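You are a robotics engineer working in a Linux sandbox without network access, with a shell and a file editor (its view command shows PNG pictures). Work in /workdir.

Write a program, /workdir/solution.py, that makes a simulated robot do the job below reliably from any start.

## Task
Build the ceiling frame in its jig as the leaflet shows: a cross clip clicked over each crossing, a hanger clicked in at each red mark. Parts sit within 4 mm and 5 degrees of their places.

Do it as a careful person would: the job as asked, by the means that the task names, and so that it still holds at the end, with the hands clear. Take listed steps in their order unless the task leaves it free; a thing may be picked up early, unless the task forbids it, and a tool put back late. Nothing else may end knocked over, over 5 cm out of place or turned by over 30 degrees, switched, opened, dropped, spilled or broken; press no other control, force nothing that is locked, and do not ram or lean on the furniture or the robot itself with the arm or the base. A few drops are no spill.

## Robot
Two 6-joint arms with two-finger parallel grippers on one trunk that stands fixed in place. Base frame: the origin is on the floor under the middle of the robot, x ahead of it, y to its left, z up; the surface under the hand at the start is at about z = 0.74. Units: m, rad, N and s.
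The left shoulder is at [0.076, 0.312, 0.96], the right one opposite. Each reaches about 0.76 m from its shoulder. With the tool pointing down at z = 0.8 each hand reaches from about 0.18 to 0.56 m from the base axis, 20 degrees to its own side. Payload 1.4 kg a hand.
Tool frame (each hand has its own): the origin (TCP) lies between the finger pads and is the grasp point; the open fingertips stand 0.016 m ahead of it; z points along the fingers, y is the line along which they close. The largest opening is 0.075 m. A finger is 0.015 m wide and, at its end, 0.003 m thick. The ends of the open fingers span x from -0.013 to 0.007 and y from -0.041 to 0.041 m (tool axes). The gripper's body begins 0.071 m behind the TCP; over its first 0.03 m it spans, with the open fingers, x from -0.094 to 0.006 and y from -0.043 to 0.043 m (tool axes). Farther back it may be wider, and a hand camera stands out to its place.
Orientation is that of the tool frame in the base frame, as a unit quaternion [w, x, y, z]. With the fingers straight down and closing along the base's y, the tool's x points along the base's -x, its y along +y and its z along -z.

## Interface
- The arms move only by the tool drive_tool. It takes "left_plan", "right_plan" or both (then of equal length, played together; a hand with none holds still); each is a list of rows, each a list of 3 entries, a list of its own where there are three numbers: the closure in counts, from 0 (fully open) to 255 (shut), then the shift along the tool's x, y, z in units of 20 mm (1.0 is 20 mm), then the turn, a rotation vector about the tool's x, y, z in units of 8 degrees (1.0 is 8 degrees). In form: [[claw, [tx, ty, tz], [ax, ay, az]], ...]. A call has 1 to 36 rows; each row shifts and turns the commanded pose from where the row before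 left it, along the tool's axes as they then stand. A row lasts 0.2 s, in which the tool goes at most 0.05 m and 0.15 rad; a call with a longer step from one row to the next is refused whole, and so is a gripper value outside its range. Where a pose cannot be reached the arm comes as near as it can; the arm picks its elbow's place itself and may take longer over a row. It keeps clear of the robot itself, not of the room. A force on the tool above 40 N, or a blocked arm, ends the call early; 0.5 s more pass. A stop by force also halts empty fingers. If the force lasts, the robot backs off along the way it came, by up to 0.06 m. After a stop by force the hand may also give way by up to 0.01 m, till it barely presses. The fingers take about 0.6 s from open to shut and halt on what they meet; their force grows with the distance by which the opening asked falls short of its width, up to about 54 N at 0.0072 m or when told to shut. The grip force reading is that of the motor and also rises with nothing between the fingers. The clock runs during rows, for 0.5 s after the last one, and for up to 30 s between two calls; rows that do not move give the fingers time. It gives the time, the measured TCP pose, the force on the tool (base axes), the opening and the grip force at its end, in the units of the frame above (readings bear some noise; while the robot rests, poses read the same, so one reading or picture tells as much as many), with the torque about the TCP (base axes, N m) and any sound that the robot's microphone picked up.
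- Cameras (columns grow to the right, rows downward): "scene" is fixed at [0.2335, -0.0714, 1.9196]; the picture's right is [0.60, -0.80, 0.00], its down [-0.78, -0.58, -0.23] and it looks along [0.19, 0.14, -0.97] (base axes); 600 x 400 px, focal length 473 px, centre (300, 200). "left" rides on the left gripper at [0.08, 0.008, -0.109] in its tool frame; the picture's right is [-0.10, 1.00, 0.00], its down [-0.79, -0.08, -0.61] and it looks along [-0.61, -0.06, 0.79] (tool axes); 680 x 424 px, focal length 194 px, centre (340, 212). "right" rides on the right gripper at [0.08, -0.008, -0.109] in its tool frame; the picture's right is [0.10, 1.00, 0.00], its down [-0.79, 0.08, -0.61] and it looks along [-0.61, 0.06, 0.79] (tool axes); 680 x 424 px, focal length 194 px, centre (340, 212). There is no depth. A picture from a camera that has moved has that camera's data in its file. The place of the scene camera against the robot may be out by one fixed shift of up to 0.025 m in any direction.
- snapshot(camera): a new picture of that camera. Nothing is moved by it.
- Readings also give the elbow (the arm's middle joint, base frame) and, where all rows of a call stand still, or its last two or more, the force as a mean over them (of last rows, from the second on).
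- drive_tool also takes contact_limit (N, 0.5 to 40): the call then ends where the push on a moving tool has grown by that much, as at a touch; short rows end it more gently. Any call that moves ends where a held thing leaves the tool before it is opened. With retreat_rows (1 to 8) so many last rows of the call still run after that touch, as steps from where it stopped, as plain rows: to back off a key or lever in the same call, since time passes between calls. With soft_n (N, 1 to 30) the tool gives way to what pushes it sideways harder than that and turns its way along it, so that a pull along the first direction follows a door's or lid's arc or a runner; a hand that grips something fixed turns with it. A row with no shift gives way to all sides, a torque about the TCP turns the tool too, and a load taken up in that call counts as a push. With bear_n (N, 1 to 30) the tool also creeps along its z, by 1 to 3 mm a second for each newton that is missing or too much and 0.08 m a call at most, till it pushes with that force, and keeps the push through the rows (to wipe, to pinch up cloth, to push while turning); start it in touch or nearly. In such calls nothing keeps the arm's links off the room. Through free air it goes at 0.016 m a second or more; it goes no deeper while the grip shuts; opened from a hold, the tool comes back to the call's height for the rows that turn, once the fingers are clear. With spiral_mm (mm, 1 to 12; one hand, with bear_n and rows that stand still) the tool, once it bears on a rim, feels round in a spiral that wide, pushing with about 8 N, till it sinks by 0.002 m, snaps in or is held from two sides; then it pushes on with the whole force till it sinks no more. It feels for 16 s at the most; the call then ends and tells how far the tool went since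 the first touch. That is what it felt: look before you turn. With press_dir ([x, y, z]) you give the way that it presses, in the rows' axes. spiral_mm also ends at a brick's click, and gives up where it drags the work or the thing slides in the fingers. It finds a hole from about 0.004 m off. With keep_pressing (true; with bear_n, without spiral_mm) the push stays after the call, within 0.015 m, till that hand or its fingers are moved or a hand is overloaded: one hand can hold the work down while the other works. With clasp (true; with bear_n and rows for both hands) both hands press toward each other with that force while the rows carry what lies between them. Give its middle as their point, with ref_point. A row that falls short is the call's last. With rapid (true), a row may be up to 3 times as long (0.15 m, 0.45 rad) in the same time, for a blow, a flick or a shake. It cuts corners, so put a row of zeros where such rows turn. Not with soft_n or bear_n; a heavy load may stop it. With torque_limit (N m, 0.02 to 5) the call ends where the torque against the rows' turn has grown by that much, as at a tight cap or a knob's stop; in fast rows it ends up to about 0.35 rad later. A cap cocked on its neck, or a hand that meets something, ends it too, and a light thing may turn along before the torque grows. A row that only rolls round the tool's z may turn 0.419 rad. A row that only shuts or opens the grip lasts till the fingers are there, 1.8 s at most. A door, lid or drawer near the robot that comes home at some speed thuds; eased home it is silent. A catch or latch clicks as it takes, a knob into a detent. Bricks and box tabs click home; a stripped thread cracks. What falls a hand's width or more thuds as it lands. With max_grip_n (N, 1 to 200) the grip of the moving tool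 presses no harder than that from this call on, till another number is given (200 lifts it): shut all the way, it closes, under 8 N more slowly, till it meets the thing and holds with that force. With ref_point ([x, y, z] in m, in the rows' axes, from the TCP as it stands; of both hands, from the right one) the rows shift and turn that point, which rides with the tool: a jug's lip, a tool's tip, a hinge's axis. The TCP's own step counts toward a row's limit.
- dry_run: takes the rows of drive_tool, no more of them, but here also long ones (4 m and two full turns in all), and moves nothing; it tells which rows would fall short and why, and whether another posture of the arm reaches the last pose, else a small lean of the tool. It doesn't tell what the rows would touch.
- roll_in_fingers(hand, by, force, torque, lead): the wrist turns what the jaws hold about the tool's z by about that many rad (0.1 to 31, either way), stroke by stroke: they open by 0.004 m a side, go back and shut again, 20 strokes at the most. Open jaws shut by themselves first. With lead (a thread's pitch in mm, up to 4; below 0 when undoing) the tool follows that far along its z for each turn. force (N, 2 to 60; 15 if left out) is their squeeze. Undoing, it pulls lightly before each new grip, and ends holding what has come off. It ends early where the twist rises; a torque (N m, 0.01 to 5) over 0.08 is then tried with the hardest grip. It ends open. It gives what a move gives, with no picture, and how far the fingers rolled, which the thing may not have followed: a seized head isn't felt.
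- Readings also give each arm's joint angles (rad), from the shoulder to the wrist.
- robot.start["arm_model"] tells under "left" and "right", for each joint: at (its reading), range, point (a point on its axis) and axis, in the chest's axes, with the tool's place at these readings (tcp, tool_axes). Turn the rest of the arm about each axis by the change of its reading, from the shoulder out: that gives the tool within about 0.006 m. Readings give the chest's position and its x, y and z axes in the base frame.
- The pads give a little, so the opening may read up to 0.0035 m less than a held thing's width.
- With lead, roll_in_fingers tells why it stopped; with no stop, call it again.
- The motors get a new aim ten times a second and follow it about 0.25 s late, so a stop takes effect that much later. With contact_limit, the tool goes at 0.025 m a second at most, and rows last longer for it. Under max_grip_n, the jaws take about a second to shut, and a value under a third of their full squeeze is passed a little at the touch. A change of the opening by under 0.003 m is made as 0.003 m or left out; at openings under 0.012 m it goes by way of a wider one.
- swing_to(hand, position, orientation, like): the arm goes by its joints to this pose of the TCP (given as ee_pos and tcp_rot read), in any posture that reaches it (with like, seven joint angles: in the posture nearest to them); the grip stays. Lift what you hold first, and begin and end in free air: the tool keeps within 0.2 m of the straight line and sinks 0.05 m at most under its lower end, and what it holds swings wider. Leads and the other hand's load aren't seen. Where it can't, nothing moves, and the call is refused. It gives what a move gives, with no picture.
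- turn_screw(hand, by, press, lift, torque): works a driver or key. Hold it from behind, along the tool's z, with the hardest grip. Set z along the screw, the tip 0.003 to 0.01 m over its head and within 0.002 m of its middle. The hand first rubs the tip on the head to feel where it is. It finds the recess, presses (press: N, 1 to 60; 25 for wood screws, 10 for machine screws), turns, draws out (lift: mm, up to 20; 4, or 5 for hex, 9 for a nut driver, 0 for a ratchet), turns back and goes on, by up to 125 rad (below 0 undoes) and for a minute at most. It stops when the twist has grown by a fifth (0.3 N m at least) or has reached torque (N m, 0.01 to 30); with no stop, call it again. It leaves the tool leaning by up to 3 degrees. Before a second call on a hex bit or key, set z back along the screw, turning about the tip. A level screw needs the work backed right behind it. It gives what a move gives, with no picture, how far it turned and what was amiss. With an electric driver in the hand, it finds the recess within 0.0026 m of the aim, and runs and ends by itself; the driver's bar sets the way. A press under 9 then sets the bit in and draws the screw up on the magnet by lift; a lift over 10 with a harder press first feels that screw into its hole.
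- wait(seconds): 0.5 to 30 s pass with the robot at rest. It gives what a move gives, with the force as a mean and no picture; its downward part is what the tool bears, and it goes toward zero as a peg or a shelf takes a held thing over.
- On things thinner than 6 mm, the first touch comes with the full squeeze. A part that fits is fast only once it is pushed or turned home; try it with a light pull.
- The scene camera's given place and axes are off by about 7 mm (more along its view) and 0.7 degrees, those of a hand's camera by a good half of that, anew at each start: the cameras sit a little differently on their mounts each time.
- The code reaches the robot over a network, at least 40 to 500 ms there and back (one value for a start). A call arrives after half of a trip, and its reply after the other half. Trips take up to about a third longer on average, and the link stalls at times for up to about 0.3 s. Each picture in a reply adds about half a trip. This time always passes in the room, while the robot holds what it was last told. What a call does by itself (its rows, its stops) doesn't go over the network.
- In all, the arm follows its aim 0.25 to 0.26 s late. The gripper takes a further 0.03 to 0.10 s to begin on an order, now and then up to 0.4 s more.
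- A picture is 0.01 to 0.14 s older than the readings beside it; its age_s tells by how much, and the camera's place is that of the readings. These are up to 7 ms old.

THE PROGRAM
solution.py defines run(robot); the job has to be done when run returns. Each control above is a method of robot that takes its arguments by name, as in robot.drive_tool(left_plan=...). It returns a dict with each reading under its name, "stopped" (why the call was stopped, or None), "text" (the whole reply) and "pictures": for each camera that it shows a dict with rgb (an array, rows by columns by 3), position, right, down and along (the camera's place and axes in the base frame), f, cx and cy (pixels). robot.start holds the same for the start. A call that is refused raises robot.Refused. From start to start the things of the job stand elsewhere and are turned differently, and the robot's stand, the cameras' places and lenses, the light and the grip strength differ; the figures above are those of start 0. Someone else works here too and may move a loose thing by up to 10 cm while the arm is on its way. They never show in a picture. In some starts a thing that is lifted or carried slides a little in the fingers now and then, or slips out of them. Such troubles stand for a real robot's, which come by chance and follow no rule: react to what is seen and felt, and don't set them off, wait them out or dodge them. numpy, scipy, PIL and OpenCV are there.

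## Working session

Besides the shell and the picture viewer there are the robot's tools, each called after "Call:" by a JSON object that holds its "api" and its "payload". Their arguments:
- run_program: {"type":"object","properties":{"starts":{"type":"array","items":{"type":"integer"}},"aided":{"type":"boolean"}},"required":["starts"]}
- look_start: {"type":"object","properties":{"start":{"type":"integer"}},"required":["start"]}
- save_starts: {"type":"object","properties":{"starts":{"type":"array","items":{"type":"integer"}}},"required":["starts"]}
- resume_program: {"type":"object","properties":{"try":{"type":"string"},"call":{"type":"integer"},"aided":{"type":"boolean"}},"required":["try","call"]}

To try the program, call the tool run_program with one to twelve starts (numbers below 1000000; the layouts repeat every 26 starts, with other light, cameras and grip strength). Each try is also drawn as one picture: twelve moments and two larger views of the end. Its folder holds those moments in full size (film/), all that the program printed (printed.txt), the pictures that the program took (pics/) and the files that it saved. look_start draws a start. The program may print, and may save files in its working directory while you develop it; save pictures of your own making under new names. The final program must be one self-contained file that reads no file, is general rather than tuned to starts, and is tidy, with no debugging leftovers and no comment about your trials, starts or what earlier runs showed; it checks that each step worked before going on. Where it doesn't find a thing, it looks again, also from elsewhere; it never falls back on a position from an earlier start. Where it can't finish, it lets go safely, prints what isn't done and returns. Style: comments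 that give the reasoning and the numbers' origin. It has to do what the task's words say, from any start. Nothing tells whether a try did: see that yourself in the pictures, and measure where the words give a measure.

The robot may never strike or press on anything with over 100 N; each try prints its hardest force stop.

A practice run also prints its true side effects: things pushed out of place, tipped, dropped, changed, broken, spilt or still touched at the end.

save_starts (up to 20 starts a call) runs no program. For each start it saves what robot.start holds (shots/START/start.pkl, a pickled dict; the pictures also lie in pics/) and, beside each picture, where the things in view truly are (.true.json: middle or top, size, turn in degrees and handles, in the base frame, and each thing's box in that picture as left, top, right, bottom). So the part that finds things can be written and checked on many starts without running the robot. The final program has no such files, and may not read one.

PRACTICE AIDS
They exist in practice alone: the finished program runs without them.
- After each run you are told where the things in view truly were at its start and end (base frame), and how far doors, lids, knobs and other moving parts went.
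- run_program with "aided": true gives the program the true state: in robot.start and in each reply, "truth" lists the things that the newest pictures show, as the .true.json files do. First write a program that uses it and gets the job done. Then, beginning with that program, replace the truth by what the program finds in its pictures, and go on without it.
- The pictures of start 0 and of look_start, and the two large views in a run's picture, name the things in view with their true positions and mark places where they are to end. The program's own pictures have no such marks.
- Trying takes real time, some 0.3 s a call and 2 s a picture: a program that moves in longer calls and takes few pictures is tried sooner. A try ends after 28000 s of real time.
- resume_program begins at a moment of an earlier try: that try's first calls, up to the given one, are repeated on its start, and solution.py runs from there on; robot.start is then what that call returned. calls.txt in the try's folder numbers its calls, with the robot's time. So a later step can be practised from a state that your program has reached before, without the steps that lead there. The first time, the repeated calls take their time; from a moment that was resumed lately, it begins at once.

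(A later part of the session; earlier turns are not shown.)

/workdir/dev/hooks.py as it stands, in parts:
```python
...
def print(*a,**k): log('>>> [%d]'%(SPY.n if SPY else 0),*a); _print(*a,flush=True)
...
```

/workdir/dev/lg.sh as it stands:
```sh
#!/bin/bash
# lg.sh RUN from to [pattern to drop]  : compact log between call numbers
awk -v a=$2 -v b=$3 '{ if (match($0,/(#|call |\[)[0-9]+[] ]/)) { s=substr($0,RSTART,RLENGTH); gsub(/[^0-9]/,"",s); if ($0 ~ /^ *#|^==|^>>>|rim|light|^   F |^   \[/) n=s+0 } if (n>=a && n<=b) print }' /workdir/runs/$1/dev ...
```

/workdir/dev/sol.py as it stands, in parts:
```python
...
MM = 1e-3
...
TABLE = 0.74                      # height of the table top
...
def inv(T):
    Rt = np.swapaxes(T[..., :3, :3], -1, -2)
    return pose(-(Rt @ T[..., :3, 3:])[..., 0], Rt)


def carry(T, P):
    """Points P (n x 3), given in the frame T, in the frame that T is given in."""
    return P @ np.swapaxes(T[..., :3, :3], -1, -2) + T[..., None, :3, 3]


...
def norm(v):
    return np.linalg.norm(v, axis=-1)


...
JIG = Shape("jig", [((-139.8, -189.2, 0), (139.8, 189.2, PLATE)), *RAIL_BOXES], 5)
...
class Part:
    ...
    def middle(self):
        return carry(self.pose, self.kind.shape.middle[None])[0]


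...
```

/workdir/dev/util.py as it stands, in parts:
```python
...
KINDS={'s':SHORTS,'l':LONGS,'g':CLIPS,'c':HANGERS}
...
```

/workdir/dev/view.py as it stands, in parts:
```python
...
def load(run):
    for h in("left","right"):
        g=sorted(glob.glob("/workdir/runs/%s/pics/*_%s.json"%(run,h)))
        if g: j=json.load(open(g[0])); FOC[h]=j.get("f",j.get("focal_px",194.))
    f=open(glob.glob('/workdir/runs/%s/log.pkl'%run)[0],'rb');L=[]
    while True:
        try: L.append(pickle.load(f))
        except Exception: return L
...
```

```bash
cd /workdir/dev && cat > t_fa.py <<'E'
from util import *
import glob,re,os
for d in sorted(glob.glob('/workdir/runs/0[12][0-9]_*/dev.txt')):
    run=d.split('/')[-2]
    if int(run[:3])<17: continue
    T=open(d).read().split('\n'); c=[]; why=''
    for i,l in enumerate(T):
        m=re.match(r'   (short channel|long channel|clip|hanger) ([\d.]+) ([\d.]+) \[(.*)\] (\S+)',l)
        if m: c.append((m[1],float(m[3]),np.array(m[4].split(),float)))
        if l.startswith('>>>') or l.startswith('rake'): why=l; c=[]
        m=re.match(r'== call (\d+) .*found again',l)
        if m:
            st=pickle.load(open('/workdir/runs/%s/ck%s.pkl'%(run,m[1]),'rb')); p=st['parts'][-1]; P=p['pose']; sh=KINDS[{'c':'g','h':'c'}.get(p['kind'],p['kind'])].shape
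            near=[x for x in c if norm(x[2][:2]-P[:2,3])<.02]; sc=max([x[1] for x in near] or [0])
            mid=carry(P,sh.middle[None])[0]; low=carry(P,sh.points)[:,2].min()-TABLE; rel=carry(inv(st['jig']),mid[None])[0]
            nxt=''
            for j in range(i,len(T)):
                mm=re.match(r'picking (\w+).*?\[(.*?)\]',T[j])
                if mm and mm[1][0]==p['kind'] and norm(np.array(mm[2].split(','),float)-mid)<.02:
                    nxt=[t for t in T[j+1:] if t.startswith(('picked','>>>'))][0][:60]; break
            print(run[1:].replace('start',''),m[1],p['kind'],'sc %.2f n %d'%(sc,len(c)),'level' if p['level'] else 'TILT','low %.0f'%(low/MM),'ONJIG' if (np.abs(rel[:2])<JIG.hi[:2]).all() else '', '|',re.sub(r'.*Trouble: ','',why)[-28:] if why[0]=='>' else 'rake','|',re.sub(r'\[.*?\]','',nxt)[:45])
E
python t_fa.py
```

```text
17_0 254 c sc 0.90 n 1 level low 0  | pose is now the measured one | picked 0.0511 
17_0 359 c sc 0.92 n 26 level low 0  | pose is now the measured one | picked 0.0351 
17_0 571 h sc 0.92 n 1 level low 0  | a hanger is not where it was | picked 0.0109 
17_13 89 s sc 0.92 n 1 level low 0  | pose is now the measured one | picked 0.0465 
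17_13 135 s sc 0.88 n 1 level low 12 ONJIG | pose is now the measured one | picked 0.0465 
17_13 234 c sc 0.88 n 1 level low 0  | a clip is not where it was | picked 0.051 
17_17 365 c sc 0.88 n 1 TILT low 2  | a clip is not where it was | picked 0.0511 
17_8 226 c sc 0.79 n 25 level low 0  | a clip is not where it was | >>>  Trouble: a clip is not where it was
17_8 247 c sc 0.80 n 25 level low 0  | pose is now the measured one | picked 0.0514 
17_8 258 c sc 0.79 n 25 level low 0  | a clip is not where it was | >>>  Trouble: a clip is not where it was
17_8 269 c sc 0.75 n 25 level low 0  | a clip is not where it was | >>>  Trouble: a clip is not where it was
17_8 280 c sc 0.80 n 25 level low 0  | a clip is not where it was | picked 0.035 
17_8 292 c sc 0.71 n 50 level low 0  | a clip is not where it was | >>>  Trouble: a clip is not where it was
17_8 430 c sc 0.82 n 25 level low 0  | a clip is not where it was | picked 0.035 
17_9 99 h sc 0.74 n 50 TILT low -4  | a hanger is not where it was | >>>  Trouble: a hanger is not where it was
18_27 274 c sc 0.82 n 75 level low 0  | a clip is not where it was | picked 0.0512 
18_27 376 c sc 0.81 n 50 level low 0  | rake | 
18_27 390 c sc 0.80 n 50 level low 0  | rake | 
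18_27 405 c sc 0.81 n 50 level low 0  | rake | 
18_27 419 c sc 0.82 n 50 level low 0  | rake | 
18_27 433 c sc 0.87 n 26 level low 0  | rake | 
18_27 448 c sc 0.89 n 1 level low 0  | rake | 
18_31 89 s sc 0.77 n 25 level low 0  | pose is now the measured one | picked 0.0468 
18_31 108 s sc 0.77 n 25 level low 0  | pose is now the measured one | >>>  Trouble: a short channel is not where it
18_31 139 s sc 0.73 n 50 level low 0  |  channel is not where it was | picked 0.0468 
18_31 245 c sc 0.93 n 26 level low 0  | a clip is not where it was | 
18_31 297 c sc 0.82 n 25 level low 0  | a clip is not where it was | >>>  Trouble: a clip is not where it was
18_31 411 c sc 0.79 n 25 level low 0  | a clip is not where it was | >>>  Trouble: a clip is not where it was
18_31 532 c sc 0.83 n 25 level low 0  | a clip is not where it was | 
18_31 591 c sc 0.89 n 26 level low 0  | rake | 
18_31 606 c sc 0.89 n 1 level low 0  | rake | picked 0.0507 
18_31 680 c sc 0.88 n 1 level low 0  | rake | 
18_31 754 c sc 0.88 n 26 level low 0  | rake | 
18_32 105 s sc 0.83 n 25 level low 0  | rake | picked 0.0466 
18_32 165 l sc 0.80 n 25 level low 0  | pose is now the measured one | picked 0.0468 
18_32 223 c sc 0.90 n 1 level low 0  | a clip is not where it was | picked 0.0511 
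18_32 352 c sc 0.91 n 1 level low 0  | rake | picked 0.0348 
18_32 573 h sc 0.80 n 50 level low 0  | pose is now the measured one | picked 0.0113 
18_36 339 c sc 0.92 n 1 level low 0  | pose is now the measured one | picked 0.0509 
18_36 398 c sc 0.90 n 26 level low 0  | a clip is not where it was | picked 0.0349 
18_36 500 c sc 0.74 n 50 level low 0  | rake | 
18_36 527 c sc 0.72 n 75 level low 0  | rake | 
18_36 543 c sc 0.78 n 50 level low 0  | rake | 
18_36 571 c sc 0.83 n 75 level low 0  | rake | 
18_36 599 c sc 0.83 n 75 level low 0  | rake | 
18_36 627 c sc 0.82 n 75 level low 0  | rake | 
18_36 654 c sc 0.84 n 75 level low 0  | rake | 
18_36 680 c sc 0.83 n 75 level low 0  | rake | 
18_36 709 c sc 0.80 n 75 TILT low 2  | rake | 
18_36 736 c sc 0.81 n 75 level low 0  | rake | 
18_36 751 c sc 0.78 n 50 TILT low 3  | rake | 
18_36 851 c sc 0.83 n 75 level low 0  | rake | 
18_36 878 c sc 0.85 n 51 level low 0  | rake | 
18_36 905 c sc 0.83 n 75 level low 0  | rake | 
18_36 932 c sc 0.87 n 51 level low 0  | rake | 
18_36 960 c sc 0.83 n 75 level low 0  | rake | 
18_36 987 c sc 0.86 n 51 level low 0  | rake | 
18_36 1014 c sc 0.83 n 75 level low 0  | rake | 
18_36 1042 c sc 0.86 n 51 level low 0  | rake | 
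18_36 1069 c sc 0.85 n 51 level low 0  | rake | 
18_36 1096 c sc 0.84 n 75 level low 0  | rake | 
18_36 1124 c sc 0.83 n 75 level low 0  | rake | 
18_36 1151 c sc 0.85 n 51 level low 0  | rake | 
18_36 1238 c sc 0.86 n 52 level low 0  | rake | 
18_36 1265 c sc 0.82 n 75 level low 0  | rake | 
18_36 1292 c sc 0.86 n 51 level low 0  | rake | 
18_36 1319 c sc 0.86 n 52 level low 0  | rake | 
18_36 1346 c sc 0.84 n 75 TILT low -6  | rake | 
18_36 1433 c sc 0.83 n 75 level low 0  | rake | 
18_36 1460 c sc 0.88 n 51 level low 0  | rake | 
18_36 1487 c sc 0.82 n 75 level low 0  | rake | 
18_46 351 c sc 0.90 n 1 level low 0  | rake | picked 0.035 
18_47 384 c sc 0.81 n 25 level low 0  | rake | picked 0.0511 
19_26 61 s sc 0.73 n 50 TILT low 5  |  channel is not where it was | >>>  Trouble: a short channel is not where it
19_26 96 s sc 0.74 n 50 level low 0  |  channel is not where it was | picked 0.0467 
19_26 141 s sc 0.67 n 75 level low 0  |  channel is not where it was | picked 0.0467 
19_26 163 s sc 0.72 n 50 level low 0  | pose is now the measured one | picked 0.0465 
19_53 272 c sc 0.82 n 75 level low 0  | a clip is not where it was | picked 0.0513 
19_54 214 c sc 0.87 n 1 TILT low 1  | pose is now the measured one | picked 0.0514 
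19_54 551 h sc 0.79 n 25 level low 0  | pose is now the measured one | picked 0.011 
19_57 61 s sc 0.81 n 50 level low 0  |  channel is not where it was | picked 0.0469 
19_57 723 h sc 0.78 n 25 level low 0  | pose is now the measured one | picked 0.0139 
19_58 108 s sc 0.72 n 50 level low 0  | rake | picked 0.0467 
19_62 437 c sc 0.78 n 75 level low 0  | rake | 
19_62 457 c sc 0.86 n 51 level low 0  | rake | picked 0.0525 
19_73 112 s sc 0.91 n 1 level low 0  | pose is now the measured one | picked 0.0466 
19_73 195 l sc 0.87 n 1 level low 0  | pose is now the measured one | picked 0.0468 
22_39 403 h sc 0.85 n 25 level low 0  | a hanger is not where it was | picked 0.0112 
22_39 505 h sc 0.79 n 25 level low 0  | a hanger is not where it was | picked 0.0112 
22_40 93 s sc 0.92 n 27 level low 0  | pose is now the measured one | picked 0.0464 
22_40 124 s sc 0.85 n 26 level low 0  |  channel is not where it was | >>>  Trouble: a short channel is not where it
22_40 135 s sc 0.87 n 1 level low 0  |  channel is not where it was | picked 0.0464 
22_41 469 h sc 0.86 n 1 level low 0  | a hanger is not where it was | picked 0.0111 
22_72 71 s sc 0.83 n 25 level low 12 ONJIG | pose is now the measured one | picked 0.0468 
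22_72 236 s sc 0.87 n 1 level low 0  | pose is now the measured one | picked 0.0468 
22_72 505 c sc 0.90 n 51 level low 0  | a clip is not where it was | picked 0.035 
22_78 494 h sc 0.91 n 1 level low 0  | a hanger is not where it was | picked 0.0112 
22_78 613 h sc 0.90 n 26 level low 0  | pose is now the measured one | picked 0.0112 
22_80 126 s sc 0.87 n 26 level low 0  | pose is now the measured one | >>>  Trouble: stopped in row 2 (left hand): t
22_80 143 s sc 0.85 n 25 level low 0  | pose is now the measured one | picked 0.0466 
22_80 426 c sc 0.88 n 51 level low 0  | pose is now the measured one | picked 0.035 
22_84 107 s sc 0.79 n 25 level low 0  | rake | picked 0.0464 
22_84 290 c sc 0.89 n 26 level low 0  | a clip is not where it was | picked 0.0511 
```

```bash
cd /workdir && dev/lg.sh 022_start78 450 505 | cut -c1-150; echo ======; dev/lg.sh 022_start41 400 472 | cut -c1-150
```

```text
 #450 fit hanger sc 0.87 seen 0.40 odd 0.4 [0. -0. -0.3] [0.3 -0.1 -0.2]
 #450 fit hanger sc 0.87 seen 0.41 odd 0.2 [0. -0.2 -0.6] [0.5 -0.1 -0.2]
 seen [0.1 0.4 3. -0.6 0.2 0.3] 0.5 3.2
 F 10 [451] [-0.7 0.2 2.] [-0.5 0.5 0.1] F [-0.1 0.2 11.5] M [-0.06 0.03 -0.02] 0.0112
 [452] heard: snap
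 F 15 [452] [-1.3 0.2 0.6] [-0.5 0.5 -0.] F [0.2 0.9 17.1] M [-0.38 0.04 -0.04] 0.0112
== call 455 t 898 : stepped, seated 12/15
picking hanger right [0.453, -0.392, 0.753] lean 36 [0. 0. 60.] 12
 #459 part hanger sc 0.91 seen 0.64 odd 1.3 [-1.1 -0.4 0.3] [-0.1 0.5 -0.3]
 #459 part hanger sc 0.83 seen 0.52 odd 1.4 [-2.4 -1.4 0.2] [0.1 0.2 0.6]
 #461 part hanger sc 0.88 seen 0.64 odd 1.4 [0. 0.4 0.3] [0. 0.5 -0.1]
 #465 fit hanger sc 0.86 seen 0.43 odd 1.7 [-0.7 -2.2 0.2] [-0. 1. 0.2]
 #465 fit hanger sc 0.86 seen 0.43 odd 0.9 [-0.7 -2.2 0.1] [0. 1.2 0.1]
picked 0.0112 [0.8 -0.4 4.8 0.2 -0.1 -0.9]
== call 465 t 918 : stepped, seated 12/15
to stopover [-101. -227. 0.] up 1.0 lean 60
 #467 fit hanger sc 0.47 seen 0.41 odd 3.1 [3.2 5.1 6.2] [3.5 -3. -0.1]
 #467 fit hanger sc 0.58 seen 0.37 odd 2.3 [-0.8 -13.9 18.2] [-6.2 -0.3 0.7]
 #467 fit hanger sc 0.59 seen 0.38 odd 0.5 [-0.2 -0.6 -0.2] [-1.4 0.4 0.3]
>>> [467] Trouble: a hanger has slid in the fingers
to stopover [-83. -247. 0.] up 1.0 lean 68
 #471 fit hanger sc 0.55 seen 0.22 odd 2.6 [-0.4 -3.5 2.2] [-8.3 0.9 -0.4]
 #471 fit hanger sc 0.62 seen 0.28 odd 3.7 [-1.4 4.5 23.1] [-6.4 2.2 -3.4]
 #471 fit hanger sc 0.64 seen 0.32 odd 0.7 [0.4 2.4 -0.1] [0.1 -0.3 0.]
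>>> [471] Trouble: a hanger has slid in the fingers
to stopover [-80. -311. 18.] up -0.1 lean 22
 #475 fit hanger sc 0.20 seen 0.33 odd 2.5 [2.1 -1. 0.7] [4.4 2.2 1.]
 #475 fit hanger sc 0.69 seen 0.12 odd 4.6 [-14.8 27.4 -23.9] [-3.9 -2.3 -2.8]
 #475 fit hanger sc 0.69 seen 0.15 odd 2.5 [-2. 0.3 -5.4] [-1.8 0.8 -0.5]
>>> [476] Trouble: the hand does not get to its place
to stopover [-55. -330. 18.] up -0.1 lean 16
 #480 fit hanger sc 0.74 seen 0.15 odd 1.3 [-0.6 -0.4 -0.5] [0.8 0.9 -0.8]
 #480 fit hanger sc 0.73 seen 0.18 odd 1.2 [-1.2 0. -3.2] [1.2 1.1 -0.8]
 #480 fit hanger sc 0.76 seen 0.15 odd 1.1 [-0.7 0. 0.] [-0.6 0.8 -0.7]
 #486 part hanger sc 0.35 seen 0.62 odd 3.0 [-7.2 0.9 0.] [0. 0.3 4.7]
>>> [486] Trouble: a hanger is not where it was
== call 494 t 975 : found again, seated 12/15
picking hanger right [0.346, -0.316, 0.753] lean 60 [-3. 0. 38.] 18
 #497 part hanger sc 0.89 seen 0.69 odd 0.9 [2.6 1.2 -0.2] [-0. 0.2 -0.2]
 #499 part hanger sc 0.89 seen 0.66 odd 0.5 [-0.4 0.1 -0.2] [-0. 0. 0.1]
 #503 fit hanger sc 0.60 seen 0.41 odd 3.3 [1.6 -4.5 5.1] [-2.4 -2.2 -5.1]
 #503 fit hanger sc 0.86 seen 0.41 odd 3.5 [0.5 3.1 -0.1] [33.4 2.1 1.5]
 #503 fit hanger sc 0.87 seen 0.41 odd 0.0 [0. 0. 0.] [0.1 -0. 0.]
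picked 0.0108 [-5. -1.7 2.2 -1.3 -3.6 33.2]
== call 503 t 992 : stepped, seated 12/15
to stopover [-96. -493. 0.] up 1.0 lean 49
 #505 fit hanger sc 0.83 seen 0.42 odd 0.5 [-0.1 -0.1 -1.2] [0.3 -0.1 -1.3]
 #505 fit hanger sc 0.83 seen 0.42 odd 0.2 [-0.1 -0.1 -1.2] [0.3 -0.1 -1.4]
======
 #400 part hanger sc 0.76 seen 0.67 odd 1.1 [1.1 2.5 -0.1] [-0.2 0.2 -0.9]
 #400 part hanger sc 0.58 seen 0.45 odd 3.4 [-1.4 -4.5 0.3] [-0.1 0.5 -4.1]
 #402 part hanger sc 0.75 seen 0.67 odd 1.3 [-0.1 -1.3 0.1] [-0.3 0.2 0.1]
 #406 fit hanger sc 0.77 seen 0.32 odd 1.3 [-0.9 0. 0.5] [0.1 0.8 0.4]
 #406 fit hanger sc 0.78 seen 0.31 odd 0.9 [-1.1 -0.3 0.7] [0.3 1.2 0.5]
picked 0.0111 [2.9 0.4 0.9 0.3 0.3 0.7]
== call 406 t 849 : stepped, seated 13/15
to stopover [109. -413. 0.] up 1.0 lean 60
 #408 fit hanger sc 0.78 seen 0.32 odd 1.1 [0.4 0.6 -0.7] [1.1 -0.3 -1.1]
 #408 fit hanger sc 0.78 seen 0.33 odd 0.8 [0.5 0.6 -0.7] [1.1 -0.3 -1.3]
 #414 part hanger sc 0.79 seen 0.67 odd 1.1 [0.5 0.5 1.1] [-0.1 0.2 0.6]
== call 414 t 865 : stepped, seated 13/15
picking hanger right [0.438, -0.381, 0.793] lean 0 [0. 0. 60.] 15
 #417 part hanger sc 0.86 seen 0.66 odd 0.8 [-1.7 -1.3 0.6] [-0. 0.1 1.]
 #419 part hanger sc 0.82 seen 0.66 odd 0.8 [0.2 0.1 0.3] [0. -0.2 0.6]
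 #423 fit hanger sc 0.86 seen 0.44 odd 0.6 [0.9 -0.1 -0.2] [-0.1 -1.1 -0.5]
 #423 fit hanger sc 0.86 seen 0.44 odd 0.4 [0.9 -0.1 -0.3] [-0.1 -1. -0.6]
picked 0.0141 [0. -0.9 -1.5 -1.3 0.1 0.5]
== call 423 t 882 : stepped, seated 13/15
to seat [-60. -62. 31.] up 1.0 lean 1
 #425 fit hanger sc 0.84 seen 0.45 odd 0.2 [-0.3 -0.1 -0.4] [-0. 0.5 0.1]
 #425 fit hanger sc 0.84 seen 0.45 odd 0.1 [-0.3 -0. -0.5] [-0. 0.5 0.]
 #425 part long  sc 0.73 seen 0.54 odd 1.4 [-0.3 0.6 -0.7] [0.4 -1.9 0.2]
 aim [0.8 0. -0.1 -0.4 0.4 -0.2] worst 0.9 0.3 seat [-0.8 0.]
== call 425 t 888 : aimed, seated 13/15
 rim 17 [426] [0.2 -1.1 4.8] [-0.3 0.3 -0.3] F [0.2 0.5 -0.5] M [0.01 -0. -0.01] 0.0141
 rim 5 [427] [0.5 0.7 1.6] [0.1 0. 0.2] F [0.1 -0.2 3.6] M [-0.03 -0.05 0.01] 0.0141
 light [428] [0.8 0.5 1.5] [0.1 0. 0.] F [0.3 0.5 5.8] M [-0.01 -0.05 -0.01] 0.0141
 #429 fit hanger sc 0.87 seen 0.36 odd 0.4 [0.1 -0. 0.5] [0. -0.4 -0.1]
 #429 fit hanger sc 0.87 seen 0.36 odd 0.2 [-0. -0.1 1.] [0. -0.6 -0.1]
 seen [0.4 0.1 2. 0.1 -0.4 0.2] 0.5 2.2
 F 10 [430] [-0. 0.1 0.6] [-0.2 -0.4 0.3] F [-0.7 -1. 10.7] M [0.05 -0.01 0.01] 0.0141
 F 15 [431] [0.8 -0.7 -0.] [-0.2 -0.4 0.1] F [0.8 0.8 15.1] M [-0.07 -0.02 -0.02] 0.0141
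 [432] heard: snap
 F 20 [432] [1.6 -1.3 -1.2] [-0.3 -0.4 -0.1] F [-0.5 2.2 18.4] M [0.09 -0.22 -0.01] 0.0141
== call 435 t 910 : stepped, seated 14/15
picking hanger right [0.207, -0.426, 0.753] lean 21 [0. 3. 65.] 18
 #438 part hanger sc 0.72 seen 0.63 odd 1.9 [-3.3 -2.3 -1.6] [-0.1 -0.3 0.4]
 #440 part hanger sc 0.70 seen 0.67 odd 2.0 [0. -1.9 -1.4] [-0.1 -0.2 -1.4]
 #446 fit hanger sc 0.76 seen 0.23 odd 3.8 [-0.5 -2.2 3.4] [-12.1 6.4 -2.2]
 #446 fit hanger sc 0.84 seen 0.22 odd 2.8 [-0.6 -0.6 6.1] [-16.5 0.6 -0.6]
 #446 fit hanger sc 0.86 seen 0.22 odd 1.1 [0.2 -1.7 -4.6] [1.8 3.6 -1.3]
picked 0.0111 [1.1 12.3 -3.5 -8.5 0. -13.]
== call 446 t 928 : stepped, seated 14/15
to stopover [106. -277. 21.] up -0.1 lean 17
 #448 fit hanger sc 0.88 seen 0.13 odd 2.4 [-1.4 1.1 10.3] [2. -2.3 0.9]
 #448 fit hanger sc 0.89 seen 0.20 odd 0.6 [-1.3 2. -0.9] [0.1 0.8 1.6]
 #448 fit hanger sc 0.90 seen 0.13 odd 2.1 [-1.2 -0.3 12.1] [2.3 -3.7 0.1]
>>> [448] Trouble: a hanger has slid in the fingers
to stopover [170. -400. 21.] up -0.1 lean 20
 #452 fit hanger sc 0.89 seen 0.12 odd 0.9 [-0.8 -0.2 2.1] [3. -1. 0.5]
 #452 fit hanger sc 0.89 seen 0.18 odd 1.0 [-1.7 -1.8 2.2] [5.9 -4.3 0.4]
 #458 part hanger sc 0.71 seen 0.64 odd 2.1 [-1.2 -4.5 -0.8] [-0.1 -0.3 -0.5]
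== call 458 t 951 : stepped, seated 14/15
picking hanger right [0.46, -0.412, 0.753] lean 53 [0. 0. 60.] 15
 #461 part hanger sc 0.55 seen 0.66 odd 2.9 [-3.1 -6.1 1.6] [-0.6 0.1 -0.5]
>>> [461] Trouble: a hanger is not where it was
== call 469 t 977 : found again, seated 14/15
picking hanger right [0.46, -0.414, 0.753] lean 51 [0. 0. 60.] 12
 #472 part hanger sc 0.82 seen 0.67 odd 1.9 [0.6 2.7 -1.5] [0. 0.1 0.6]
```

```bash
cd /workdir/dev && python view.py 022_start78 465:170,110,510,340 467:170,110,510,340 471:170,110,510,340 475:170,110,510,340 480:170,110,510,340 486:170,110,510,340
```

```text
(no output)
```

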